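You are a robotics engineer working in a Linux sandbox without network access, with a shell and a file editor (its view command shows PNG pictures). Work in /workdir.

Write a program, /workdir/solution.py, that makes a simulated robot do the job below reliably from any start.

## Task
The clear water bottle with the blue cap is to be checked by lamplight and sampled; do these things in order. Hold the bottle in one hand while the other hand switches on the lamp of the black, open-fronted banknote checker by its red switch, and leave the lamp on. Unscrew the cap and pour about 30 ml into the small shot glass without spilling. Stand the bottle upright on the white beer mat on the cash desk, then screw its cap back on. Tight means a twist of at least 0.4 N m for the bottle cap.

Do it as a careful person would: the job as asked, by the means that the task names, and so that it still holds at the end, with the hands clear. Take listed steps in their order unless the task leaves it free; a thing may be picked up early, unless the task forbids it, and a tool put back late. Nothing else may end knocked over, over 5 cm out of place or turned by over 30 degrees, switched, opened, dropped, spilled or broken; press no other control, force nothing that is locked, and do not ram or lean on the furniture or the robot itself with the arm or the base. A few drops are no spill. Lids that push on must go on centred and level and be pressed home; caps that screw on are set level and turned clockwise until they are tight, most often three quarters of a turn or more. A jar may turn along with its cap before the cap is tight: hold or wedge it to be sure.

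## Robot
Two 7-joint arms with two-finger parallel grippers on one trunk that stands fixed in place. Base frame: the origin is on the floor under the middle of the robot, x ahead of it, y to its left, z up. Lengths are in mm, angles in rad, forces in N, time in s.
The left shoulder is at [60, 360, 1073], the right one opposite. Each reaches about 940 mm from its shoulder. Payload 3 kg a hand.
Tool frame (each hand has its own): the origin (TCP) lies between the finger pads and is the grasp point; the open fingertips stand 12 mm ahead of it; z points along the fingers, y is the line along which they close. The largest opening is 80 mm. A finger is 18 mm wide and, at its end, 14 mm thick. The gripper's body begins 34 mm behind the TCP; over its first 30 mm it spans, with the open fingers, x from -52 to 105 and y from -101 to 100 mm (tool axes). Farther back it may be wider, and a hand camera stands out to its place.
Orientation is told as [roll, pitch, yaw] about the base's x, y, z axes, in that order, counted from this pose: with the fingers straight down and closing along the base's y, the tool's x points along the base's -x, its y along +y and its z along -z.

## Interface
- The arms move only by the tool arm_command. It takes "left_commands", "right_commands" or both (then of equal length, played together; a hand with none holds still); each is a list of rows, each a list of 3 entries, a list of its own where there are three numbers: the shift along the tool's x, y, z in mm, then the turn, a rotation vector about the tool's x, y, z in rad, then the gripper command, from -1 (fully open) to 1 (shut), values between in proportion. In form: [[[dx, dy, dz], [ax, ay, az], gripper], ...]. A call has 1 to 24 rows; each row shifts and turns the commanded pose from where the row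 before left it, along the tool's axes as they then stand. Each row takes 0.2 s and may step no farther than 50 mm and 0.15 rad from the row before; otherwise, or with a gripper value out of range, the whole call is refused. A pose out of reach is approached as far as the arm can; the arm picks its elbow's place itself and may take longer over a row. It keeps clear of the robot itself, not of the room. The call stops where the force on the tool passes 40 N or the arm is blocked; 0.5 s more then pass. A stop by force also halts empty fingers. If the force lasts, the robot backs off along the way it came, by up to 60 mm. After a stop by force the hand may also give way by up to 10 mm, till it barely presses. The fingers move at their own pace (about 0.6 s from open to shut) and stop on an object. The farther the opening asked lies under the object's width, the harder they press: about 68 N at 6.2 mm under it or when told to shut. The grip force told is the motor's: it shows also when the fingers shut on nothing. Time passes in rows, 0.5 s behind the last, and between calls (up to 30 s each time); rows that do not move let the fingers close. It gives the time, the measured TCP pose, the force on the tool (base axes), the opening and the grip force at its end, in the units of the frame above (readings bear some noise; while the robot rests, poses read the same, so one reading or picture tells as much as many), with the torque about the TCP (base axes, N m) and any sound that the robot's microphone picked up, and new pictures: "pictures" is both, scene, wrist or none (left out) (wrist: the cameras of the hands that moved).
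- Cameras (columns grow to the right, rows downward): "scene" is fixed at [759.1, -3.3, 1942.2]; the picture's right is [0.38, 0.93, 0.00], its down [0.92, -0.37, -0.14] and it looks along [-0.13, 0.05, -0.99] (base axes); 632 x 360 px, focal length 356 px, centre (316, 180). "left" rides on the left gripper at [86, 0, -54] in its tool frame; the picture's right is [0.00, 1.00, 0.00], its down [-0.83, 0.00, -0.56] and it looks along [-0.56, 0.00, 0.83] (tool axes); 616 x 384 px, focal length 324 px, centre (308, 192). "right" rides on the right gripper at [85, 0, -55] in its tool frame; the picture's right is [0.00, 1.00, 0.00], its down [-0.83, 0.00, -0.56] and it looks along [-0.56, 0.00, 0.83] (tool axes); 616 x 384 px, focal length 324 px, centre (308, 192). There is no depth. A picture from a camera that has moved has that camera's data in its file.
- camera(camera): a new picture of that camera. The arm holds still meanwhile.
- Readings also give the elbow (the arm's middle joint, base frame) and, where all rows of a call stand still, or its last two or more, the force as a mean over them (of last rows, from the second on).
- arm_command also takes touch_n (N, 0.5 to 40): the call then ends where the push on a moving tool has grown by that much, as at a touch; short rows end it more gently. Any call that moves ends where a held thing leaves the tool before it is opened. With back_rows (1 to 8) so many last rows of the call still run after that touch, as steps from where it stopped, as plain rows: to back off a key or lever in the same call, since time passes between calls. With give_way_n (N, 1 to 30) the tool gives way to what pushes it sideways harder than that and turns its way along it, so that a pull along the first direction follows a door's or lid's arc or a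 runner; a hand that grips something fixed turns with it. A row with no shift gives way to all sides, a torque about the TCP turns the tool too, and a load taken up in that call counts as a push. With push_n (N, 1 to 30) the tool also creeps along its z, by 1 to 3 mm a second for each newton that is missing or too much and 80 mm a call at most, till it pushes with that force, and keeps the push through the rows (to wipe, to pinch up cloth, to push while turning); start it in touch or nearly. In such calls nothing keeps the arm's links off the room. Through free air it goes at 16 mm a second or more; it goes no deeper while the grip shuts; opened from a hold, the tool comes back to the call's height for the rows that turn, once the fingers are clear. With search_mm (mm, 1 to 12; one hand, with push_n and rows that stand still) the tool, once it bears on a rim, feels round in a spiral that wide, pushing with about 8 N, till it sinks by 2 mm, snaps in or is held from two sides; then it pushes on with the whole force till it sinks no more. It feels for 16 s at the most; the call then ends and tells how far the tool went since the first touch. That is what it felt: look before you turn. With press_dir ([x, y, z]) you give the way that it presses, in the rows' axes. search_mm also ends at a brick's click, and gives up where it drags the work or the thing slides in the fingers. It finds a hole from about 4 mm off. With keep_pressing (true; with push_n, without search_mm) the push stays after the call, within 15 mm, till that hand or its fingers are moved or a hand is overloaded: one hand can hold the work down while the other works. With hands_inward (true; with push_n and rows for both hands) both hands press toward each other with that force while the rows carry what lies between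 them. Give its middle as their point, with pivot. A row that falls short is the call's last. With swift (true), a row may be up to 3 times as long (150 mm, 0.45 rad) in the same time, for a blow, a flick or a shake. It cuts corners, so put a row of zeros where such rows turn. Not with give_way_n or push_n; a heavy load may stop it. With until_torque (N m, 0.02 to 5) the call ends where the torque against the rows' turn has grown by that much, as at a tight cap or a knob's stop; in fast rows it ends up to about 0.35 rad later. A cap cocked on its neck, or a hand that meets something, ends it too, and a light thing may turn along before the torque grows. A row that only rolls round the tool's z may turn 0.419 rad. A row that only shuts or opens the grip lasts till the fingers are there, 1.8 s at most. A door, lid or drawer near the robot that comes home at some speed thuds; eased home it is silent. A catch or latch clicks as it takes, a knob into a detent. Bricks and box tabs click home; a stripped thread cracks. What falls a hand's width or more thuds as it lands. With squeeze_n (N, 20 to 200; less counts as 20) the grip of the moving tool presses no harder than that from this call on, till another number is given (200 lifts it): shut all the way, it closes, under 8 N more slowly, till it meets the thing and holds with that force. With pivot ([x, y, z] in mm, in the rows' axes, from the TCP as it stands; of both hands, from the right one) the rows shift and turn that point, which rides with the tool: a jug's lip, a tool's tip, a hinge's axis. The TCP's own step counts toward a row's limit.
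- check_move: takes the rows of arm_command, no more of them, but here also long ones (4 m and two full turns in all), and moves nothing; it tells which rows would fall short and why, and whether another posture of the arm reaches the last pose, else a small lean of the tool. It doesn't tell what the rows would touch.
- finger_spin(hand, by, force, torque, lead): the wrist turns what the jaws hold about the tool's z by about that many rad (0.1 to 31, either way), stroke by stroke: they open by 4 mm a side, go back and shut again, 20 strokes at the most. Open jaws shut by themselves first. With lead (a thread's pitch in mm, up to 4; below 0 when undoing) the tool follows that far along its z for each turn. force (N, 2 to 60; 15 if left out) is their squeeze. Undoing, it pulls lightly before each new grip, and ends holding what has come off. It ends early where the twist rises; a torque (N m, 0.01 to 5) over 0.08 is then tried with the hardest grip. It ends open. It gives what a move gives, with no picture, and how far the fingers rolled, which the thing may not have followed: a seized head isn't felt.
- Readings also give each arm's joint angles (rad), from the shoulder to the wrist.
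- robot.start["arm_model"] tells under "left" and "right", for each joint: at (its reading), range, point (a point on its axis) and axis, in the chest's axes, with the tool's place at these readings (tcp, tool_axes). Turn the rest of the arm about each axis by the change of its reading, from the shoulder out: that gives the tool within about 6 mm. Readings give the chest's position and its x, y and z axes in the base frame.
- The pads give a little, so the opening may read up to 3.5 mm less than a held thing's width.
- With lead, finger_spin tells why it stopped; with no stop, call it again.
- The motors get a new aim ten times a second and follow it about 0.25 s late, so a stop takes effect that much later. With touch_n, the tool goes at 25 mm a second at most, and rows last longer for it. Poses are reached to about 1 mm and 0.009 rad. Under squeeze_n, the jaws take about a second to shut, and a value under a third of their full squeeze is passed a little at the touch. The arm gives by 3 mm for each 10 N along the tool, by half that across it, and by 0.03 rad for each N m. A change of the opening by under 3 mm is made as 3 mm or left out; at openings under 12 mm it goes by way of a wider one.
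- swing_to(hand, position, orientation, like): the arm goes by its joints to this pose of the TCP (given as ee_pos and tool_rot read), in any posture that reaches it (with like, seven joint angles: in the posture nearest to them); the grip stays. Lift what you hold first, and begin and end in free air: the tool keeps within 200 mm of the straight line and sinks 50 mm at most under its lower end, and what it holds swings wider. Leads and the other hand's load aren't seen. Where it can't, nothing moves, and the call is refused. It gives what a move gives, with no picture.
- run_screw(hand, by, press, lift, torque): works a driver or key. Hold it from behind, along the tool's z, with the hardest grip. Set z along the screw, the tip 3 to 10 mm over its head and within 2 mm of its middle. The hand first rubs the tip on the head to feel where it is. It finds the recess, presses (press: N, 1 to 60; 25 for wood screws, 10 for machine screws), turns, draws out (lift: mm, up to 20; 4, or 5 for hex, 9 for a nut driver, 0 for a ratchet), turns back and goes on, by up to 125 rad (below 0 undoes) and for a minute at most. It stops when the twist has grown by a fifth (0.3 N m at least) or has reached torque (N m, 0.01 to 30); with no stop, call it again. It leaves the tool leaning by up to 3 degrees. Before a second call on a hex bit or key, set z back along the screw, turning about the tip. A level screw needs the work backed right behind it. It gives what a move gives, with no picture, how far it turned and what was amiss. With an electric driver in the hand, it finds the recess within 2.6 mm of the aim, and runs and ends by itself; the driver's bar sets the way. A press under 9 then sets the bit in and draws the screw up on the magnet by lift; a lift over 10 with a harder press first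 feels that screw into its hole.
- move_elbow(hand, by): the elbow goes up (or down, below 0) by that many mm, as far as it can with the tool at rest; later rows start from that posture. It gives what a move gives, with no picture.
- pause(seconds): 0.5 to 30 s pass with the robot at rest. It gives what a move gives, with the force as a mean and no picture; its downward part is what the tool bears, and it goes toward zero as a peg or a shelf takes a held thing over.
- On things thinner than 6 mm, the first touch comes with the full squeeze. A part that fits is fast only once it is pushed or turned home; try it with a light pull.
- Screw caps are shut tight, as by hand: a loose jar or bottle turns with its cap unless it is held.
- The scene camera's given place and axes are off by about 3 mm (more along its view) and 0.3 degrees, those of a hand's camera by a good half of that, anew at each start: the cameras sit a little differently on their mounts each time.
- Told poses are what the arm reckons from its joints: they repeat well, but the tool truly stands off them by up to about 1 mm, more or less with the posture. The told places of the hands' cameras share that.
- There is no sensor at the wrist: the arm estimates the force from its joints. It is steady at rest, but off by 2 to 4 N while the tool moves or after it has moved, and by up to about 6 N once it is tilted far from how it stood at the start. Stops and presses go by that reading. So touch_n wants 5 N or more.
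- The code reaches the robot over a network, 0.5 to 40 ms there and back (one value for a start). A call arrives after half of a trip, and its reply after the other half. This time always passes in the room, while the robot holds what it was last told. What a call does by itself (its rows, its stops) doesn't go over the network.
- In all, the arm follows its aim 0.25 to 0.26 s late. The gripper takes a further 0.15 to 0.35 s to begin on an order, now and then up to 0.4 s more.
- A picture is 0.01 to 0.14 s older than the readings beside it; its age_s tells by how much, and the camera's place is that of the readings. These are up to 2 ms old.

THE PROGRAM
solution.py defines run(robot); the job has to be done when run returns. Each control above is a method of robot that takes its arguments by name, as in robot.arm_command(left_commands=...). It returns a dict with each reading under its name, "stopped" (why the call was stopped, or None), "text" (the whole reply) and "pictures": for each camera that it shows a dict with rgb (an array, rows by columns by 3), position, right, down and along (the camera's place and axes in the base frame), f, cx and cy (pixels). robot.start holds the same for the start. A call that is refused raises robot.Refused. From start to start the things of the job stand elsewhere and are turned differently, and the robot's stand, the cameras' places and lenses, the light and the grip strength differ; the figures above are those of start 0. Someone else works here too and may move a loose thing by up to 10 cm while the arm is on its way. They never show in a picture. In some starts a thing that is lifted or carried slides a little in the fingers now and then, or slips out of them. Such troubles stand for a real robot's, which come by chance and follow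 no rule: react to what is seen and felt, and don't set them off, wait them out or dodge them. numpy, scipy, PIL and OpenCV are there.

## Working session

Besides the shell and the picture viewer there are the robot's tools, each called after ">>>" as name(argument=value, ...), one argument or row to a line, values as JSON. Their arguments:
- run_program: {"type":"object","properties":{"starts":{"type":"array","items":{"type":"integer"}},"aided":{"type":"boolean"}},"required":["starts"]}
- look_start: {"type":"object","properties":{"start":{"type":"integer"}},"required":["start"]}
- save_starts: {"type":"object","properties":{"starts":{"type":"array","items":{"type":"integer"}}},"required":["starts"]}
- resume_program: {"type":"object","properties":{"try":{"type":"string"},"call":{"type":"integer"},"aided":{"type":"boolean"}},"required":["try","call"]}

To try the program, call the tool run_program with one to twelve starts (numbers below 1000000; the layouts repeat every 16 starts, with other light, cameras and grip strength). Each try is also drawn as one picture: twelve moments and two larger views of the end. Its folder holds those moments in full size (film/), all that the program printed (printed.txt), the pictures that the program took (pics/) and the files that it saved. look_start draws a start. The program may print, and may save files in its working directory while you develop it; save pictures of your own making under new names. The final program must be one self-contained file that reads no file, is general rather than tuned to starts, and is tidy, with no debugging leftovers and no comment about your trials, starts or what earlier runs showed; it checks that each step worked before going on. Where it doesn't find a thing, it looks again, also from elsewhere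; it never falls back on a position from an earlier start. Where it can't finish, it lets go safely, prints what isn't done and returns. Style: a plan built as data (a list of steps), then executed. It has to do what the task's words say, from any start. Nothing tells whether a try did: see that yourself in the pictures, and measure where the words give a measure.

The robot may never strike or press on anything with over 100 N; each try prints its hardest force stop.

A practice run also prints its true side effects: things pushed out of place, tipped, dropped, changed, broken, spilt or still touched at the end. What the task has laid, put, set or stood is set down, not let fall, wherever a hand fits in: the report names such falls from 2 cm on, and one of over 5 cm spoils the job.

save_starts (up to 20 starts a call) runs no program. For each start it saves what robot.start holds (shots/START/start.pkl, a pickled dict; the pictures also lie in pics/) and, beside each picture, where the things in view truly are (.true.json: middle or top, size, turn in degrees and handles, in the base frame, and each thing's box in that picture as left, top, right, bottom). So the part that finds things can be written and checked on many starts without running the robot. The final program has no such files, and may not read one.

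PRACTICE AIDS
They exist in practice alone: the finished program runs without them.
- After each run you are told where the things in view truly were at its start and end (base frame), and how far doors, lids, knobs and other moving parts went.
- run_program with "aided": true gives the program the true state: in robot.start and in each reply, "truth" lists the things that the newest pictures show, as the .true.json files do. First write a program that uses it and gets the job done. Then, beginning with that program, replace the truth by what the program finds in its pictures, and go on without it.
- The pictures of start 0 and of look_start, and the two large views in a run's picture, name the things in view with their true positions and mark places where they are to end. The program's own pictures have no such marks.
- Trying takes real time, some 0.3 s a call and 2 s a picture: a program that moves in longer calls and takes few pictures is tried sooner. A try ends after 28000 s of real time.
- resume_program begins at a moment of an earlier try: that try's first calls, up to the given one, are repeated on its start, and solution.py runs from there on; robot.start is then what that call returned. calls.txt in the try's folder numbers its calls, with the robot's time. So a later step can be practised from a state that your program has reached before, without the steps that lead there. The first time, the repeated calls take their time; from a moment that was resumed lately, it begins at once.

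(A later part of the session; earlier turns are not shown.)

```bash
cd /workdir; cat > mont.py <<'E'
import sys
from PIL import Image
def mont(files,cols,out,scale=1):
    ims=[Image.open(f).convert('RGB') for f in files]
    w=max(i.width for i in ims);h=max(i.height for i in ims)
    rows=(len(ims)+cols-1)//cols
    M=Image.new('RGB',(w*cols,h*rows))
    for k,i in enumerate(ims): M.paste(i,((k%cols)*w,(k//cols)*h))
    if scale!=1: M=M.resize((int(M.width*scale),int(M.height*scale)),Image.LANCZOS)
    M.save(out)
if __name__=='__main__':
    mont(sys.argv[3:],int(sys.argv[2]),sys.argv[1])
E
mkdir -p v
python3 -c "
from mont import mont
for g in range(4):
    mont([f'shots/{s}/pics/000_{c}.png' for s in range(4*g,4*g+4) for c in ('scene','left','right')],3,f'v/m{g}.png')
import json,pickle
for s in range(16):
    th={}
    for c in ('scene','left','right'):
        for t in json.load(open(f'shots/{s}/pics/000_{c}.true.json'))['things']: th[t['name']]=t
    st=pickle.load(open(f'shots/{s}/start.pkl','rb'))
    print(s,st['left_ee_pos'],st['right_ee_pos'],st['chest position'],st['pictures']['scene']['position'],st['pictures']['scene']['f'],st['pictures']['left']['f'],st['pictures']['left']['rgb'].shape)
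    for n,t in th.items(): print('    ',{k:v for k,v in t.items() if k not in('box','tilt','moves')})
"
```

```text
0 [458.7, 158.1, 1357.0] [464.3, -141.9, 1317.5] [0.0, -0.1, 1072.8] [ 759.1   -3.3 1942.2] 356.4 323.7 (384, 616, 3)
     {'name': 'water bottle', 'centre': [649.0, 156.0, 1019.0], 'size': [70.0, 70.0, 238.0], 'yaw': 84.0, 'foot_top_z': [900.0, 1138.0]}
     {'name': 'note checker power switch', 'centre': [959.0, -100.0, 1021.0], 'handles': [[951.0, -100.0, 1017.0]], 'axis': [0.0, 1.0, 0.0], 'pivot': [973.0, -100.0, 1027.0], 'now': -25.0, 'shut_open': [-25.0, 25.0]}
     {'name': 'shot glass', 'centre': [678.0, -129.0, 930.0], 'size': [48.0, 46.0, 60.0], 'yaw': 59.0, 'foot_top_z': [900.0, 960.0]}
     {'name': 'beer mat', 'centre': [613.0, 19.0, 901.0], 'size': [94.0, 89.0, 2.0], 'yaw': 118.0, 'foot_top_z': [900.0, 902.0]}
     {'name': 'bottle cap', 'centre': [649.0, 156.0, 1132.0], 'size': [33.0, 33.0, 18.0], 'yaw': 84.0, 'foot_top_z': [1123.0, 1141.0]}
1 [561.3, 317.3, 1311.0] [500.2, -197.2, 1350.1] [-0.0, 0.1, 1073.1] [ 854.3  123.2 1945.2] 421.8 323.7 (384, 616, 3)
     {'name': 'water bottle', 'centre': [586.0, 152.0, 1019.0], 'size': [70.0, 70.0, 238.0], 'yaw': -39.0, 'foot_top_z': [900.0, 1138.0]}
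     {'name': 'note checker power switch', 'centre': [959.0, -100.0, 1021.0], 'handles': [[951.0, -100.0, 1017.0]], 'axis': [0.0, 1.0, 0.0], 'pivot': [973.0, -100.0, 1027.0], 'now': -25.0, 'shut_open': [-25.0, 25.0]}
     {'name': 'shot glass', 'centre': [583.0, -164.0, 930.0], 'size': [48.0, 46.0, 60.0], 'yaw': -145.0, 'foot_top_z': [900.0, 960.0]}
     {'name': 'beer mat', 'centre': [641.0, -7.0, 901.0], 'size': [94.0, 89.0, 2.0], 'yaw': -26.0, 'foot_top_z': [900.0, 902.0]}
     {'name': 'bottle cap', 'centre': [586.0, 152.0, 1132.0], 'size': [33.0, 33.0, 18.0], 'yaw': -39.0, 'foot_top_z': [1123.0, 1141.0]}
     {'name': 'ink pad', 'centre': [620.0, 280.0, 906.0], 'size': [100.0, 70.0, 13.0], 'yaw': -90.0, 'foot_top_z': [900.0, 913.0]}
     {'name': 'one-unit coin', 'centre': [600.0, 400.0, 901.0], 'size': [23.0, 22.0, 2.0], 'yaw': -60.0, 'foot_top_z': [900.0, 902.0]}
     {'name': 'brass token', 'centre': [640.0, 435.0, 901.0], 'size': [26.0, 25.0, 3.0], 'yaw': 59.0, 'foot_top_z': [900.0, 903.0]}
     {'name': 'two-unit coin', 'centre': [600.0, 470.0, 901.0], 'size': [26.0, 25.0, 2.0], 'yaw': 170.0, 'foot_top_z': [900.0, 902.0]}
     {'name': 'half-unit coin', 'centre': [640.0, 470.0, 901.0], 'size': [24.0, 23.0, 2.0], 'yaw': 31.0, 'foot_top_z': [900.0, 902.0]}
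     {'name': 'rubber stamp', 'centre': [740.0, 450.0, 939.0], 'size': [62.0, 32.0, 78.0], 'yaw': 90.0, 'foot_top_z': [900.0, 978.0]}
2 [457.1, 285.4, 1281.3] [558.0, -151.5, 1278.5] [0.1, -0.2, 1072.9] [ 733.   -47.4 1957.4] 345.8 323.7 (384, 616, 3)
     {'name': 'water bottle', 'centre': [787.0, 295.0, 1019.0], 'size': [70.0, 70.0, 238.0], 'yaw': 116.0, 'foot_top_z': [900.0, 1138.0]}
     {'name': 'note checker power switch', 'centre': [959.0, -100.0, 1021.0], 'handles': [[951.0, -100.0, 1017.0]], 'axis': [0.0, 1.0, 0.0], 'pivot': [973.0, -100.0, 1027.0], 'now': -25.0, 'shut_open': [-25.0, 25.0]}
     {'name': 'shot glass', 'centre': [636.0, -69.0, 930.0], 'size': [48.0, 46.0, 60.0], 'yaw': 87.0, 'foot_top_z': [900.0, 960.0]}
     {'name': 'beer mat', 'centre': [610.0, 66.0, 901.0], 'size': [94.0, 89.0, 2.0], 'yaw': 77.0, 'foot_top_z': [900.0, 902.0]}
     {'name': 'bottle cap', 'centre': [787.0, 295.0, 1132.0], 'size': [33.0, 33.0, 18.0], 'yaw': 116.0, 'foot_top_z': [1123.0, 1141.0]}
     {'name': 'card terminal clear key', 'centre': [717.0, -201.0, 939.0], 'handles': [[717.0, -201.0, 943.0]], 'axis': [0.0, 0.0, -1.0], 'now': -0.0, 'shut_open': [0.0, 3.0]}
     {'name': 'card terminal 0 key', 'centre': [717.0, -230.0, 939.0], 'handles': [[717.0, -230.0, 943.0]], 'axis': [0.0, 0.0, -1.0], 'now': -0.0, 'shut_open': [0.0, 3.0]}
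     {'name': 'card terminal OK key', 'centre': [717.0, -259.0, 939.0], 'handles': [[717.0, -259.0, 943.0]], 'axis': [0.0, 0.0, -1.0], 'now': -0.0, 'shut_open': [0.0, 3.0]}
     {'name': 'card terminal 7 key', 'centre': [744.0, -201.0, 939.0], 'handles': [[744.0, -201.0, 943.0]], 'axis': [0.0, 0.0, -1.0], 'now': -0.0, 'shut_open': [0.0, 3.0]}
     {'name': 'card terminal 8 key', 'centre': [744.0, -230.0, 939.0], 'handles': [[744.0, -230.0, 943.0]], 'axis': [0.0, 0.0, -1.0], 'now': -0.0, 'shut_open': [0.0, 3.0]}
     {'name': 'payment card', 'centre': [610.0, -270.0, 900.0], 'size': [86.0, 54.0, 1.0], 'yaw': -90.0, 'foot_top_z': [900.0, 901.0]}
     {'name': 'card terminal 9 key', 'centre': [744.0, -259.0, 939.0], 'handles': [[744.0, -259.0, 943.0]], 'axis': [0.0, 0.0, -1.0], 'now': -0.0, 'shut_open': [0.0, 3.0]}
     {'name': 'card terminal 4 key', 'centre': [771.0, -201.0, 939.0], 'handles': [[771.0, -201.0, 943.0]], 'axis': [0.0, 0.0, -1.0], 'now': -0.0, 'shut_open': [0.0, 3.0]}
     {'name': 'card terminal 5 key', 'centre': [771.0, -230.0, 939.0], 'handles': [[771.0, -230.0, 943.0]], 'axis': [0.0, 0.0, -1.0], 'now': -0.0, 'shut_open': [0.0, 3.0]}
     {'name': 'ink pad', 'centre': [620.0, 280.0, 906.0], 'size': [100.0, 70.0, 13.0], 'yaw': -90.0, 'foot_top_z': [900.0, 913.0]}
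     {'name': 'till coffee key', 'centre': [800.0, -420.0, 1085.0], 'handles': [[800.0, -420.0, 1088.0]], 'axis': [0.0, 0.0, -1.0], 'now': -0.0, 'shut_open': [0.0, 3.0]}
3 [442.2, 199.6, 1297.4] [433.6, -217.5, 1379.0] [-0.0, -0.0, 1073.2] [ 514.6   55.7 1965.9] 346.0 323.7 (384, 616, 3)
     {'name': 'water bottle', 'centre': [609.0, 97.0, 1019.0], 'size': [70.0, 70.0, 238.0], 'yaw': 104.0, 'foot_top_z': [900.0, 1138.0]}
     {'name': 'note checker power switch', 'centre': [959.0, -150.0, 1021.0], 'handles': [[951.0, -150.0, 1017.0]], 'axis': [0.0, 1.0, 0.0], 'pivot': [973.0, -150.0, 1027.0], 'now': -25.0, 'shut_open': [-25.0, 25.0]}
     {'name': 'shot glass', 'centre': [596.0, -120.0, 930.0], 'size': [48.0, 46.0, 60.0], 'yaw': 171.0, 'foot_top_z': [900.0, 960.0]}
     {'name': 'beer mat', 'centre': [640.0, -10.0, 901.0], 'size': [94.0, 89.0, 2.0], 'yaw': 90.0, 'foot_top_z': [900.0, 902.0]}
     {'name': 'bottle cap', 'centre': [609.0, 97.0, 1132.0], 'size': [33.0, 33.0, 18.0], 'yaw': 104.0, 'foot_top_z': [1123.0, 1141.0]}
     {'name': 'ink pad', 'centre': [620.0, 230.0, 906.0], 'size': [100.0, 70.0, 13.0], 'yaw': -90.0, 'foot_top_z': [900.0, 913.0]}
     {'name': 'one-unit coin', 'centre': [600.0, 315.0, 901.0], 'size': [23.0, 22.0, 2.0], 'yaw': -107.0, 'foot_top_z': [900.0, 902.0]}
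4 [486.7, 205.8, 1299.9] [519.5, -247.2, 1346.7] [-0.0, -0.0, 1073.2] [ 828.2   33.4 1954.9] 346.5 323.7 (384, 616, 3)
     {'name': 'water bottle', 'centre': [630.0, 144.0, 1019.0], 'size': [70.0, 70.0, 238.0], 'yaw': -86.0, 'foot_top_z': [900.0, 1138.0]}
     {'name': 'note checker power switch', 'centre': [959.0, -100.0, 1021.0], 'handles': [[951.0, -100.0, 1017.0]], 'axis': [0.0, 1.0, 0.0], 'pivot': [973.0, -100.0, 1027.0], 'now': -25.0, 'shut_open': [-25.0, 25.0]}
     {'name': 'shot glass', 'centre': [635.0, -147.0, 930.0], 'size': [48.0, 46.0, 60.0], 'yaw': -8.0, 'foot_top_z': [900.0, 960.0]}
     {'name': 'beer mat', 'centre': [612.0, 11.0, 901.0], 'size': [94.0, 89.0, 2.0], 'yaw': 98.0, 'foot_top_z': [900.0, 902.0]}
     {'name': 'bottle cap', 'centre': [630.0, 144.0, 1132.0], 'size': [33.0, 33.0, 18.0], 'yaw': -86.0, 'foot_top_z': [1123.0, 1141.0]}
     {'name': 'till coffee key', 'centre': [800.0, -420.0, 1085.0], 'handles': [[800.0, -420.0, 1088.0]], 'axis': [0.0, 0.0, -1.0], 'now': -0.0, 'shut_open': [0.0, 3.0]}
     {'name': 'ink pad', 'centre': [620.0, 280.0, 906.0], 'size': [100.0, 70.0, 13.0], 'yaw': -90.0, 'foot_top_z': [900.0, 913.0]}
     {'name': 'one-unit coin', 'centre': [600.0, 365.0, 901.0], 'size': [23.0, 22.0, 2.0], 'yaw': -107.0, 'foot_top_z': [900.0, 902.0]}
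     {'name': 'till soda key', 'centre': [800.0, -475.0, 1085.0], 'handles': [[800.0, -475.0, 1088.0]], 'axis': [0.0, 0.0, -1.0], 'now': -0.0, 'shut_open': [0.0, 3.0]}
5 [448.5, 185.0, 1323.5] [463.6, -143.3, 1319.2] [0.1, -0.1, 1073.0] [ 841.5  181.3 1930.7] 410.4 323.7 (384, 616, 3)
     {'name': 'water bottle', 'centre': [788.0, 226.0, 1019.0], 'size': [70.0, 70.0, 238.0], 'yaw': 15.0, 'foot_top_z': [900.0, 1138.0]}
     {'name': 'note checker power switch', 'centre': [959.0, -150.0, 1021.0], 'handles': [[951.0, -150.0, 1017.0]], 'axis': [0.0, 1.0, 0.0], 'pivot': [973.0, -150.0, 1027.0], 'now': -25.0, 'shut_open': [-25.0, 25.0]}
     {'name': 'shot glass', 'centre': [567.0, -186.0, 930.0], 'size': [48.0, 46.0, 60.0], 'yaw': -36.0, 'foot_top_z': [900.0, 960.0]}
     {'name': 'beer mat', 'centre': [601.0, -39.0, 901.0], 'size': [94.0, 89.0, 2.0], 'yaw': 177.0, 'foot_top_z': [900.0, 902.0]}
     {'name': 'bottle cap', 'centre': [788.0, 226.0, 1132.0], 'size': [33.0, 33.0, 18.0], 'yaw': 15.0, 'foot_top_z': [1123.0, 1141.0]}
6 [458.9, 293.4, 1367.2] [476.0, -94.6, 1337.9] [-0.1, -0.2, 1073.0] [ 832.   195.7 1944.1] 464.1 323.7 (384, 616, 3)
     {'name': 'water bottle', 'centre': [604.0, 219.0, 1019.0], 'size': [70.0, 70.0, 238.0], 'yaw': 71.0, 'foot_top_z': [900.0, 1138.0]}
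     {'name': 'note checker power switch', 'centre': [959.0, -50.0, 1021.0], 'handles': [[951.0, -50.0, 1017.0]], 'axis': [0.0, 1.0, 0.0], 'pivot': [973.0, -50.0, 1027.0], 'now': -25.0, 'shut_open': [-25.0, 25.0]}
     {'name': 'shot glass', 'centre': [578.0, -79.0, 930.0], 'size': [48.0, 46.0, 60.0], 'yaw': 166.0, 'foot_top_z': [900.0, 960.0]}
     {'name': 'beer mat', 'centre': [641.0, 23.0, 901.0], 'size': [94.0, 89.0, 2.0], 'yaw': -2.0, 'foot_top_z': [900.0, 902.0]}
     {'name': 'bottle cap', 'centre': [604.0, 219.0, 1132.0], 'size': [33.0, 33.0, 18.0], 'yaw': 71.0, 'foot_top_z': [1123.0, 1141.0]}
7 [497.8, 224.4, 1336.1] [452.2, -176.2, 1280.0] [-0.0, 0.1, 1072.8] [ 773.   -56.8 1958.2] 315.0 323.7 (384, 616, 3)
     {'name': 'water bottle', 'centre': [793.0, 172.0, 1019.0], 'size': [70.0, 70.0, 238.0], 'yaw': 3.0, 'foot_top_z': [900.0, 1138.0]}
     {'name': 'note checker power switch', 'centre': [959.0, -200.0, 1021.0], 'handles': [[951.0, -200.0, 1017.0]], 'axis': [0.0, 1.0, 0.0], 'pivot': [973.0, -200.0, 1027.0], 'now': -25.0, 'shut_open': [-25.0, 25.0]}
     {'name': 'shot glass', 'centre': [693.0, -236.0, 930.0], 'size': [48.0, 46.0, 60.0], 'yaw': 152.0, 'foot_top_z': [900.0, 960.0]}
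     {'name': 'beer mat', 'centre': [605.0, -76.0, 901.0], 'size': [94.0, 89.0, 2.0], 'yaw': 121.0, 'foot_top_z': [900.0, 902.0]}
     {'name': 'bottle cap', 'centre': [793.0, 172.0, 1132.0], 'size': [33.0, 33.0, 18.0], 'yaw': 3.0, 'foot_top_z': [1123.0, 1141.0]}
     {'name': 'one-unit coin', 'centre': [600.0, 265.0, 901.0], 'size': [23.0, 22.0, 2.0], 'yaw': -107.0, 'foot_top_z': [900.0, 902.0]}
     {'name': 'card terminal clear key', 'centre': [717.0, -301.0, 939.0], 'handles': [[717.0, -301.0, 943.0]], 'axis': [0.0, 0.0, -1.0], 'now': -0.0, 'shut_open': [0.0, 3.0]}
     {'name': 'ink pad', 'centre': [620.0, 180.0, 906.0], 'size': [100.0, 70.0, 13.0], 'yaw': -90.0, 'foot_top_z': [900.0, 913.0]}
8 [596.9, 339.1, 1276.1] [553.3, -208.3, 1275.7] [-0.0, -0.0, 1073.1] [ 657.9  186.1 1945.5] 494.5 323.7 (384, 616, 3)
     {'name': 'water bottle', 'centre': [641.0, 209.0, 1019.0], 'size': [70.0, 70.0, 238.0], 'yaw': -77.0, 'foot_top_z': [900.0, 1138.0]}
     {'name': 'note checker power switch', 'centre': [959.0, -50.0, 1021.0], 'handles': [[951.0, -50.0, 1017.0]], 'axis': [0.0, 1.0, 0.0], 'pivot': [973.0, -50.0, 1027.0], 'now': -25.0, 'shut_open': [-25.0, 25.0]}
     {'name': 'shot glass', 'centre': [655.0, -118.0, 930.0], 'size': [48.0, 46.0, 60.0], 'yaw': 93.0, 'foot_top_z': [900.0, 960.0]}
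     {'name': 'beer mat', 'centre': [625.0, 68.0, 901.0], 'size': [94.0, 89.0, 2.0], 'yaw': 24.0, 'foot_top_z': [900.0, 902.0]}
     {'name': 'bottle cap', 'centre': [641.0, 209.0, 1132.0], 'size': [33.0, 33.0, 18.0], 'yaw': -77.0, 'foot_top_z': [1123.0, 1141.0]}
     {'name': 'till coffee key', 'centre': [800.0, -370.0, 1085.0], 'handles': [[800.0, -370.0, 1088.0]], 'axis': [0.0, 0.0, -1.0], 'now': -0.0, 'shut_open': [0.0, 3.0]}
     {'name': 'ink pad', 'centre': [620.0, 330.0, 906.0], 'size': [100.0, 70.0, 13.0], 'yaw': -90.0, 'foot_top_z': [900.0, 913.0]}
     {'name': 'card terminal OK key', 'centre': [717.0, -209.0, 939.0], 'handles': [[717.0, -209.0, 943.0]], 'axis': [0.0, 0.0, -1.0], 'now': -0.0, 'shut_open': [0.0, 3.0]}
     {'name': 'card terminal 0 key', 'centre': [717.0, -180.0, 939.0], 'handles': [[717.0, -180.0, 943.0]], 'axis': [0.0, 0.0, -1.0], 'now': -0.0, 'shut_open': [0.0, 3.0]}
     {'name': 'card terminal clear key', 'centre': [717.0, -151.0, 939.0], 'handles': [[717.0, -151.0, 943.0]], 'axis': [0.0, 0.0, -1.0], 'now': -0.0, 'shut_open': [0.0, 3.0]}
     {'name': 'payment card', 'centre': [610.0, -220.0, 900.0], 'size': [86.0, 54.0, 1.0], 'yaw': -90.0, 'foot_top_z': [900.0, 901.0]}
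     {'name': 'till soda key', 'centre': [800.0, -425.0, 1085.0], 'handles': [[800.0, -425.0, 1088.0]], 'axis': [0.0, 0.0, -1.0], 'now': -0.0, 'shut_open': [0.0, 3.0]}
     {'name': 'one-unit coin', 'centre': [600.0, 450.0, 901.0], 'size': [23.0, 22.0, 2.0], 'yaw': -60.0, 'foot_top_z': [900.0, 902.0]}
     {'name': 'card terminal 9 key', 'centre': [744.0, -209.0, 939.0], 'handles': [[744.0, -209.0, 943.0]], 'axis': [0.0, 0.0, -1.0], 'now': -0.0, 'shut_open': [0.0, 3.0]}
     {'name': 'card terminal 8 key', 'centre': [744.0, -180.0, 939.0], 'handles': [[744.0, -180.0, 943.0]], 'axis': [0.0, 0.0, -1.0], 'now': -0.0, 'shut_open': [0.0, 3.0]}
9 [504.8, 281.8, 1277.1] [462.4, -147.0, 1356.3] [-0.1, -0.0, 1073.0] [ 854.2 -149.2 1912.3] 356.9 323.7 (384, 616, 3)
     {'name': 'water bottle', 'centre': [754.0, 323.0, 1019.0], 'size': [70.0, 70.0, 238.0], 'yaw': 171.0, 'foot_top_z': [900.0, 1138.0]}
     {'name': 'note checker power switch', 'centre': [959.0, -100.0, 1021.0], 'handles': [[951.0, -100.0, 1017.0]], 'axis': [0.0, 1.0, 0.0], 'pivot': [973.0, -100.0, 1027.0], 'now': -25.0, 'shut_open': [-25.0, 25.0]}
     {'name': 'shot glass', 'centre': [584.0, -138.0, 930.0], 'size': [48.0, 46.0, 60.0], 'yaw': -60.0, 'foot_top_z': [900.0, 960.0]}
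     {'name': 'beer mat', 'centre': [611.0, 12.0, 901.0], 'size': [94.0, 89.0, 2.0], 'yaw': -94.0, 'foot_top_z': [900.0, 902.0]}
     {'name': 'bottle cap', 'centre': [754.0, 323.0, 1132.0], 'size': [33.0, 33.0, 18.0], 'yaw': 171.0, 'foot_top_z': [1123.0, 1141.0]}
     {'name': 'ink pad', 'centre': [620.0, 280.0, 906.0], 'size': [100.0, 70.0, 13.0], 'yaw': -90.0, 'foot_top_z': [900.0, 913.0]}
     {'name': 'one-unit coin', 'centre': [600.0, 400.0, 901.0], 'size': [23.0, 22.0, 2.0], 'yaw': -60.0, 'foot_top_z': [900.0, 902.0]}
     {'name': 'brass token', 'centre': [640.0, 435.0, 901.0], 'size': [26.0, 25.0, 3.0], 'yaw': 59.0, 'foot_top_z': [900.0, 903.0]}
     {'name': 'two-unit coin', 'centre': [600.0, 470.0, 901.0], 'size': [26.0, 25.0, 2.0], 'yaw': 170.0, 'foot_top_z': [900.0, 902.0]}
     {'name': 'half-unit coin', 'centre': [640.0, 470.0, 901.0], 'size': [24.0, 23.0, 2.0], 'yaw': 31.0, 'foot_top_z': [900.0, 902.0]}
10 [434.8, 317.2, 1309.1] [477.1, -87.9, 1280.3] [-0.1, -0.1, 1073.1] [ 708.8   69.2 1945.1] 319.1 323.7 (384, 616, 3)
     {'name': 'water bottle', 'centre': [801.0, 337.0, 1019.0], 'size': [70.0, 70.0, 238.0], 'yaw': 63.0, 'foot_top_z': [900.0, 1138.0]}
     {'name': 'note checker power switch', 'centre': [959.0, -50.0, 1021.0], 'handles': [[951.0, -50.0, 1017.0]], 'axis': [0.0, 1.0, 0.0], 'pivot': [973.0, -50.0, 1027.0], 'now': -25.0, 'shut_open': [-25.0, 25.0]}
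     {'name': 'shot glass', 'centre': [630.0, -105.0, 930.0], 'size': [48.0, 46.0, 60.0], 'yaw': -80.0, 'foot_top_z': [900.0, 960.0]}
     {'name': 'beer mat', 'centre': [649.0, 29.0, 901.0], 'size': [94.0, 89.0, 2.0], 'yaw': -148.0, 'foot_top_z': [900.0, 902.0]}
     {'name': 'bottle cap', 'centre': [801.0, 337.0, 1132.0], 'size': [33.0, 33.0, 18.0], 'yaw': 63.0, 'foot_top_z': [1123.0, 1141.0]}
     {'name': 'card terminal clear key', 'centre': [717.0, -151.0, 939.0], 'handles': [[717.0, -151.0, 943.0]], 'axis': [0.0, 0.0, -1.0], 'now': -0.0, 'shut_open': [0.0, 3.0]}
     {'name': 'payment card', 'centre': [610.0, -220.0, 900.0], 'size': [86.0, 54.0, 1.0], 'yaw': -90.0, 'foot_top_z': [900.0, 901.0]}
     {'name': 'card terminal 0 key', 'centre': [717.0, -180.0, 939.0], 'handles': [[717.0, -180.0, 943.0]], 'axis': [0.0, 0.0, -1.0], 'now': -0.0, 'shut_open': [0.0, 3.0]}
     {'name': 'card terminal OK key', 'centre': [717.0, -209.0, 939.0], 'handles': [[717.0, -209.0, 943.0]], 'axis': [0.0, 0.0, -1.0], 'now': -0.0, 'shut_open': [0.0, 3.0]}
     {'name': 'card terminal 7 key', 'centre': [744.0, -151.0, 939.0], 'handles': [[744.0, -151.0, 943.0]], 'axis': [0.0, 0.0, -1.0], 'now': -0.0, 'shut_open': [0.0, 3.0]}
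     {'name': 'card terminal 8 key', 'centre': [744.0, -180.0, 939.0], 'handles': [[744.0, -180.0, 943.0]], 'axis': [0.0, 0.0, -1.0], 'now': -0.0, 'shut_open': [0.0, 3.0]}
     {'name': 'ink pad', 'centre': [620.0, 330.0, 906.0], 'size': [100.0, 70.0, 13.0], 'yaw': -90.0, 'foot_top_z': [900.0, 913.0]}
     {'name': 'card terminal 9 key', 'centre': [744.0, -209.0, 939.0], 'handles': [[744.0, -209.0, 943.0]], 'axis': [0.0, 0.0, -1.0], 'now': -0.0, 'shut_open': [0.0, 3.0]}
11 [526.5, 302.8, 1281.8] [537.5, -115.7, 1311.6] [-0.1, -0.1, 1073.0] [ 604.2  248.7 1970.7] 494.5 323.7 (384, 616, 3)
     {'name': 'water bottle', 'centre': [804.0, 274.0, 1019.0], 'size': [70.0, 70.0, 238.0], 'yaw': -179.0, 'foot_top_z': [900.0, 1138.0]}
     {'name': 'note checker power switch', 'centre': [959.0, -100.0, 1021.0], 'handles': [[951.0, -100.0, 1017.0]], 'axis': [0.0, 1.0, 0.0], 'pivot': [973.0, -100.0, 1027.0], 'now': -25.0, 'shut_open': [-25.0, 25.0]}
     {'name': 'shot glass', 'centre': [622.0, -56.0, 930.0], 'size': [48.0, 46.0, 60.0], 'yaw': 142.0, 'foot_top_z': [900.0, 960.0]}
     {'name': 'beer mat', 'centre': [569.0, 162.0, 901.0], 'size': [94.0, 89.0, 2.0], 'yaw': -97.0, 'foot_top_z': [900.0, 902.0]}
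     {'name': 'bottle cap', 'centre': [804.0, 274.0, 1132.0], 'size': [33.0, 33.0, 18.0], 'yaw': -179.0, 'foot_top_z': [1123.0, 1141.0]}
     {'name': 'ink pad', 'centre': [620.0, 280.0, 906.0], 'size': [100.0, 70.0, 13.0], 'yaw': -90.0, 'foot_top_z': [900.0, 913.0]}
     {'name': 'one-unit coin', 'centre': [600.0, 400.0, 901.0], 'size': [23.0, 22.0, 2.0], 'yaw': -60.0, 'foot_top_z': [900.0, 902.0]}
     {'name': 'brass token', 'centre': [640.0, 435.0, 901.0], 'size': [26.0, 25.0, 3.0], 'yaw': 59.0, 'foot_top_z': [900.0, 903.0]}
     {'name': 'two-unit coin', 'centre': [600.0, 470.0, 901.0], 'size': [26.0, 25.0, 2.0], 'yaw': 170.0, 'foot_top_z': [900.0, 902.0]}
     {'name': 'card terminal clear key', 'centre': [717.0, -201.0, 939.0], 'handles': [[717.0, -201.0, 943.0]], 'axis': [0.0, 0.0, -1.0], 'now': -0.0, 'shut_open': [0.0, 3.0]}
     {'name': 'card terminal 0 key', 'centre': [717.0, -230.0, 939.0], 'handles': [[717.0, -230.0, 943.0]], 'axis': [0.0, 0.0, -1.0], 'now': -0.0, 'shut_open': [0.0, 3.0]}
     {'name': 'half-unit coin', 'centre': [640.0, 470.0, 901.0], 'size': [24.0, 23.0, 2.0], 'yaw': 31.0, 'foot_top_z': [900.0, 902.0]}
     {'name': 'card terminal 7 key', 'centre': [744.0, -201.0, 939.0], 'handles': [[744.0, -201.0, 943.0]], 'axis': [0.0, 0.0, -1.0], 'now': -0.0, 'shut_open': [0.0, 3.0]}
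12 [600.7, 296.0, 1273.6] [517.8, -240.0, 1291.2] [-0.0, -0.0, 1072.9] [ 709.2 -163.2 1945. ] 371.0 323.7 (384, 616, 3)
     {'name': 'water bottle', 'centre': [782.0, 216.0, 1019.0], 'size': [70.0, 70.0, 238.0], 'yaw': 159.0, 'foot_top_z': [900.0, 1138.0]}
     {'name': 'note checker power switch', 'centre': [959.0, -150.0, 1021.0], 'handles': [[951.0, -150.0, 1017.0]], 'axis': [0.0, 1.0, 0.0], 'pivot': [973.0, -150.0, 1027.0], 'now': -25.0, 'shut_open': [-25.0, 25.0]}
     {'name': 'shot glass', 'centre': [618.0, -153.0, 930.0], 'size': [48.0, 46.0, 60.0], 'yaw': 82.0, 'foot_top_z': [900.0, 960.0]}
     {'name': 'beer mat', 'centre': [599.0, 30.0, 901.0], 'size': [94.0, 89.0, 2.0], 'yaw': 159.0, 'foot_top_z': [900.0, 902.0]}
     {'name': 'bottle cap', 'centre': [782.0, 216.0, 1132.0], 'size': [33.0, 33.0, 18.0], 'yaw': 159.0, 'foot_top_z': [1123.0, 1141.0]}
     {'name': 'one-unit coin', 'centre': [600.0, 350.0, 901.0], 'size': [23.0, 22.0, 2.0], 'yaw': -60.0, 'foot_top_z': [900.0, 902.0]}
     {'name': 'ink pad', 'centre': [620.0, 230.0, 906.0], 'size': [100.0, 70.0, 13.0], 'yaw': -90.0, 'foot_top_z': [900.0, 913.0]}
     {'name': 'brass token', 'centre': [640.0, 385.0, 901.0], 'size': [26.0, 25.0, 3.0], 'yaw': 59.0, 'foot_top_z': [900.0, 903.0]}
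     {'name': 'two-unit coin', 'centre': [600.0, 420.0, 901.0], 'size': [26.0, 25.0, 2.0], 'yaw': 170.0, 'foot_top_z': [900.0, 902.0]}
     {'name': 'rubber stamp', 'centre': [740.0, 400.0, 939.0], 'size': [62.0, 32.0, 78.0], 'yaw': 90.0, 'foot_top_z': [900.0, 978.0]}
     {'name': 'half-unit coin', 'centre': [640.0, 420.0, 901.0], 'size': [24.0, 23.0, 2.0], 'yaw': 31.0, 'foot_top_z': [900.0, 902.0]}
     {'name': 'card terminal clear key', 'centre': [717.0, -251.0, 939.0], 'handles': [[717.0, -251.0, 943.0]], 'axis': [0.0, 0.0, -1.0], 'now': -0.0, 'shut_open': [0.0, 3.0]}
     {'name': 'card terminal 0 key', 'centre': [717.0, -280.0, 939.0], 'handles': [[717.0, -280.0, 943.0]], 'axis': [0.0, 0.0, -1.0], 'now': -0.0, 'shut_open': [0.0, 3.0]}
13 [514.4, 180.9, 1285.4] [505.3, -266.5, 1326.5] [-0.0, 0.0, 1072.9] [ 918.5  129.2 1917. ] 447.2 323.7 (384, 616, 3)
     {'name': 'water bottle', 'centre': [730.0, 203.0, 1019.0], 'size': [70.0, 70.0, 238.0], 'yaw': 32.0, 'foot_top_z': [900.0, 1138.0]}
     {'name': 'note checker power switch', 'centre': [959.0, -200.0, 1021.0], 'handles': [[951.0, -200.0, 1017.0]], 'axis': [0.0, 1.0, 0.0], 'pivot': [973.0, -200.0, 1027.0], 'now': -25.0, 'shut_open': [-25.0, 25.0]}
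     {'name': 'shot glass', 'centre': [564.0, -216.0, 930.0], 'size': [48.0, 46.0, 60.0], 'yaw': 127.0, 'foot_top_z': [900.0, 960.0]}
     {'name': 'beer mat', 'centre': [670.0, -204.0, 901.0], 'size': [94.0, 89.0, 2.0], 'yaw': 95.0, 'foot_top_z': [900.0, 902.0]}
     {'name': 'bottle cap', 'centre': [730.0, 203.0, 1132.0], 'size': [33.0, 33.0, 18.0], 'yaw': 32.0, 'foot_top_z': [1123.0, 1141.0]}
     {'name': 'ink pad', 'centre': [620.0, 180.0, 906.0], 'size': [100.0, 70.0, 13.0], 'yaw': -90.0, 'foot_top_z': [900.0, 913.0]}
     {'name': 'one-unit coin', 'centre': [600.0, 300.0, 901.0], 'size': [23.0, 22.0, 2.0], 'yaw': -60.0, 'foot_top_z': [900.0, 902.0]}
     {'name': 'brass token', 'centre': [640.0, 335.0, 901.0], 'size': [26.0, 25.0, 3.0], 'yaw': 59.0, 'foot_top_z': [900.0, 903.0]}
     {'name': 'two-unit coin', 'centre': [600.0, 370.0, 901.0], 'size': [26.0, 25.0, 2.0], 'yaw': 170.0, 'foot_top_z': [900.0, 902.0]}
     {'name': 'card terminal clear key', 'centre': [717.0, -301.0, 939.0], 'handles': [[717.0, -301.0, 943.0]], 'axis': [0.0, 0.0, -1.0], 'now': -0.0, 'shut_open': [0.0, 3.0]}
     {'name': 'half-unit coin', 'centre': [640.0, 370.0, 901.0], 'size': [24.0, 23.0, 2.0], 'yaw': 31.0, 'foot_top_z': [900.0, 902.0]}
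     {'name': 'card terminal 0 key', 'centre': [717.0, -330.0, 939.0], 'handles': [[717.0, -330.0, 943.0]], 'axis': [0.0, 0.0, -1.0], 'now': -0.0, 'shut_open': [0.0, 3.0]}
14 [499.4, 262.3, 1286.5] [553.9, -182.1, 1289.0] [0.0, 0.1, 1073.2] [ 834.4 -219.2 1933.1] 343.7 323.7 (384, 616, 3)
     {'name': 'water bottle', 'centre': [579.0, 135.0, 1019.0], 'size': [70.0, 70.0, 238.0], 'yaw': 110.0, 'foot_top_z': [900.0, 1138.0]}
     {'name': 'note checker power switch', 'centre': [959.0, -100.0, 1021.0], 'handles': [[951.0, -100.0, 1017.0]], 'axis': [0.0, 1.0, 0.0], 'pivot': [973.0, -100.0, 1027.0], 'now': -25.0, 'shut_open': [-25.0, 25.0]}
     {'name': 'shot glass', 'centre': [653.0, -78.0, 930.0], 'size': [48.0, 46.0, 60.0], 'yaw': 168.0, 'foot_top_z': [900.0, 960.0]}
     {'name': 'beer mat', 'centre': [603.0, -178.0, 901.0], 'size': [94.0, 89.0, 2.0], 'yaw': -154.0, 'foot_top_z': [900.0, 902.0]}
     {'name': 'bottle cap', 'centre': [579.0, 135.0, 1132.0], 'size': [33.0, 33.0, 18.0], 'yaw': 110.0, 'foot_top_z': [1123.0, 1141.0]}
     {'name': 'card terminal clear key', 'centre': [717.0, -201.0, 939.0], 'handles': [[717.0, -201.0, 943.0]], 'axis': [0.0, 0.0, -1.0], 'now': -0.0, 'shut_open': [0.0, 3.0]}
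     {'name': 'card terminal 0 key', 'centre': [717.0, -230.0, 939.0], 'handles': [[717.0, -230.0, 943.0]], 'axis': [0.0, 0.0, -1.0], 'now': -0.0, 'shut_open': [0.0, 3.0]}
     {'name': 'card terminal OK key', 'centre': [717.0, -259.0, 939.0], 'handles': [[717.0, -259.0, 943.0]], 'axis': [0.0, 0.0, -1.0], 'now': -0.0, 'shut_open': [0.0, 3.0]}
     {'name': 'card terminal 7 key', 'centre': [744.0, -201.0, 939.0], 'handles': [[744.0, -201.0, 943.0]], 'axis': [0.0, 0.0, -1.0], 'now': -0.0, 'shut_open': [0.0, 3.0]}
     {'name': 'till coffee key', 'centre': [800.0, -420.0, 1085.0], 'handles': [[800.0, -420.0, 1088.0]], 'axis': [0.0, 0.0, -1.0], 'now': -0.0, 'shut_open': [0.0, 3.0]}
     {'name': 'ink pad', 'centre': [620.0, 280.0, 906.0], 'size': [100.0, 70.0, 13.0], 'yaw': -90.0, 'foot_top_z': [900.0, 913.0]}
     {'name': 'card terminal 8 key', 'centre': [744.0, -230.0, 939.0], 'handles': [[744.0, -230.0, 943.0]], 'axis': [0.0, 0.0, -1.0], 'now': -0.0, 'shut_open': [0.0, 3.0]}
     {'name': 'payment card', 'centre': [610.0, -270.0, 900.0], 'size': [86.0, 54.0, 1.0], 'yaw': -90.0, 'foot_top_z': [900.0, 901.0]}
     {'name': 'card terminal 9 key', 'centre': [744.0, -259.0, 939.0], 'handles': [[744.0, -259.0, 943.0]], 'axis': [0.0, 0.0, -1.0], 'now': -0.0, 'shut_open': [0.0, 3.0]}
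     {'name': 'card terminal 4 key', 'centre': [771.0, -201.0, 939.0], 'handles': [[771.0, -201.0, 943.0]], 'axis': [0.0, 0.0, -1.0], 'now': -0.0, 'shut_open': [0.0, 3.0]}
     {'name': 'one-unit coin', 'centre': [600.0, 365.0, 901.0], 'size': [23.0, 22.0, 2.0], 'yaw': -107.0, 'foot_top_z': [900.0, 902.0]}
15 [436.7, 210.8, 1347.2] [466.3, -134.3, 1360.6] [0.1, 0.0, 1073.1] [7.8130e+02 1.0000e+00 1.9839e+03] 316.3 323.7 (384, 616, 3)
     {'name': 'water bottle', 'centre': [564.0, 209.0, 1019.0], 'size': [70.0, 70.0, 238.0], 'yaw': 23.0, 'foot_top_z': [900.0, 1138.0]}
     {'name': 'note checker power switch', 'centre': [959.0, -50.0, 1021.0], 'handles': [[951.0, -50.0, 1017.0]], 'axis': [0.0, 1.0, 0.0], 'pivot': [973.0, -50.0, 1027.0], 'now': -25.0, 'shut_open': [-25.0, 25.0]}
     {'name': 'shot glass', 'centre': [649.0, -133.0, 930.0], 'size': [48.0, 46.0, 60.0], 'yaw': -176.0, 'foot_top_z': [900.0, 960.0]}
     {'name': 'beer mat', 'centre': [571.0, 47.0, 901.0], 'size': [94.0, 89.0, 2.0], 'yaw': -163.0, 'foot_top_z': [900.0, 902.0]}
     {'name': 'bottle cap', 'centre': [564.0, 209.0, 1132.0], 'size': [33.0, 33.0, 18.0], 'yaw': 23.0, 'foot_top_z': [1123.0, 1141.0]}
```

View /workdir/v/m0.png

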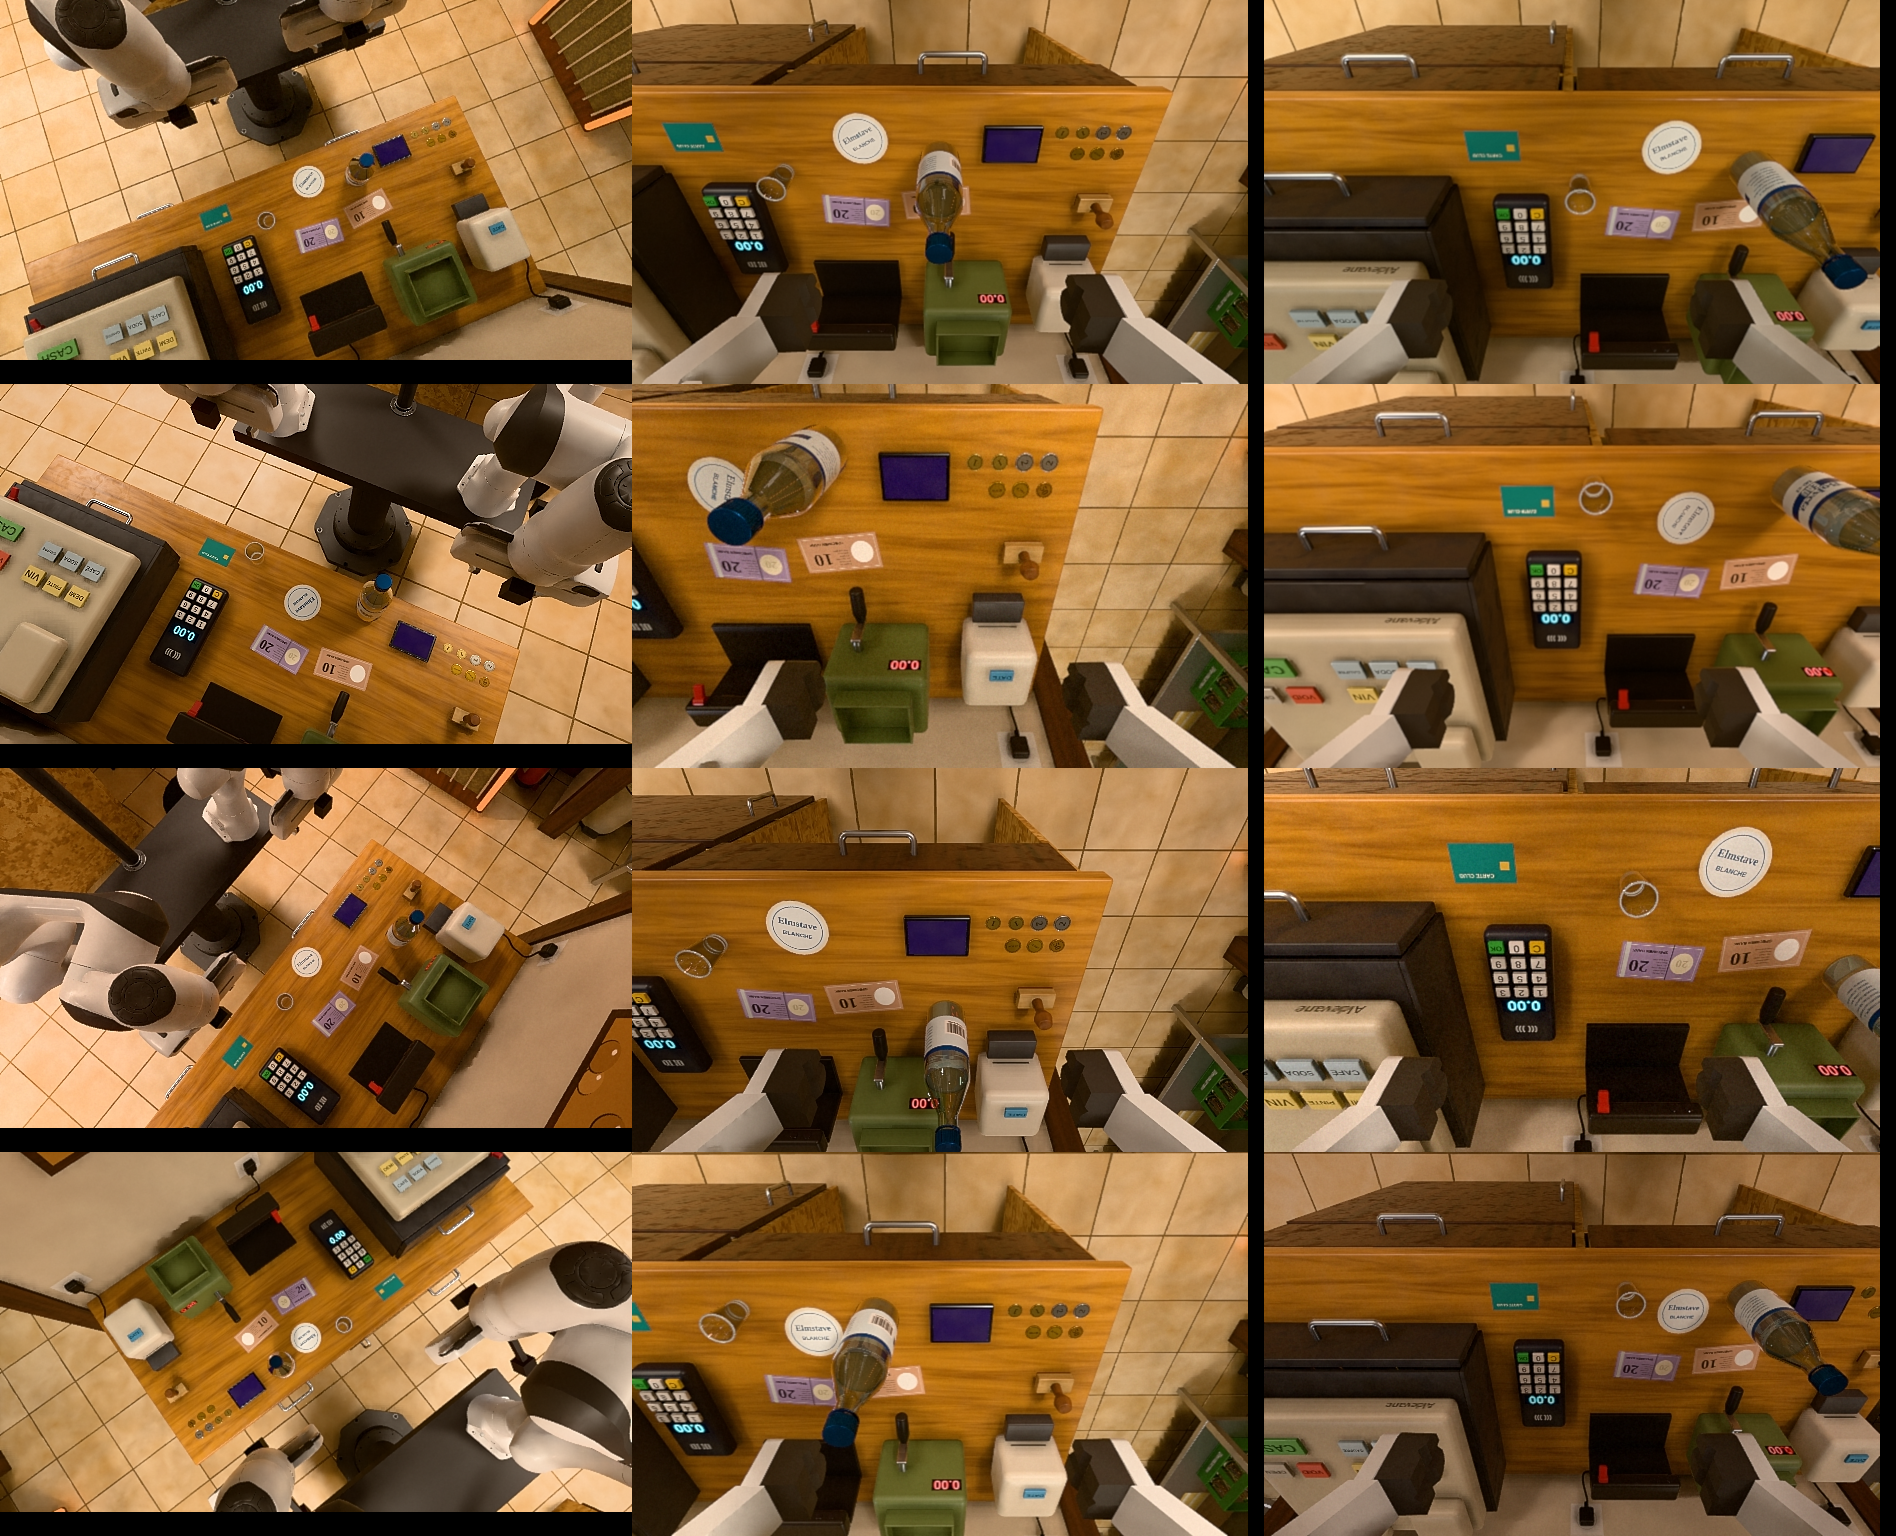

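```bash
cd /workdir; python3 -c "
from mont import mont
mont([f'shots/{s}/pics/000_scene.png' for s in range(4,16)],3,f'v/m1.png')
"
```

```text
(no output)
```

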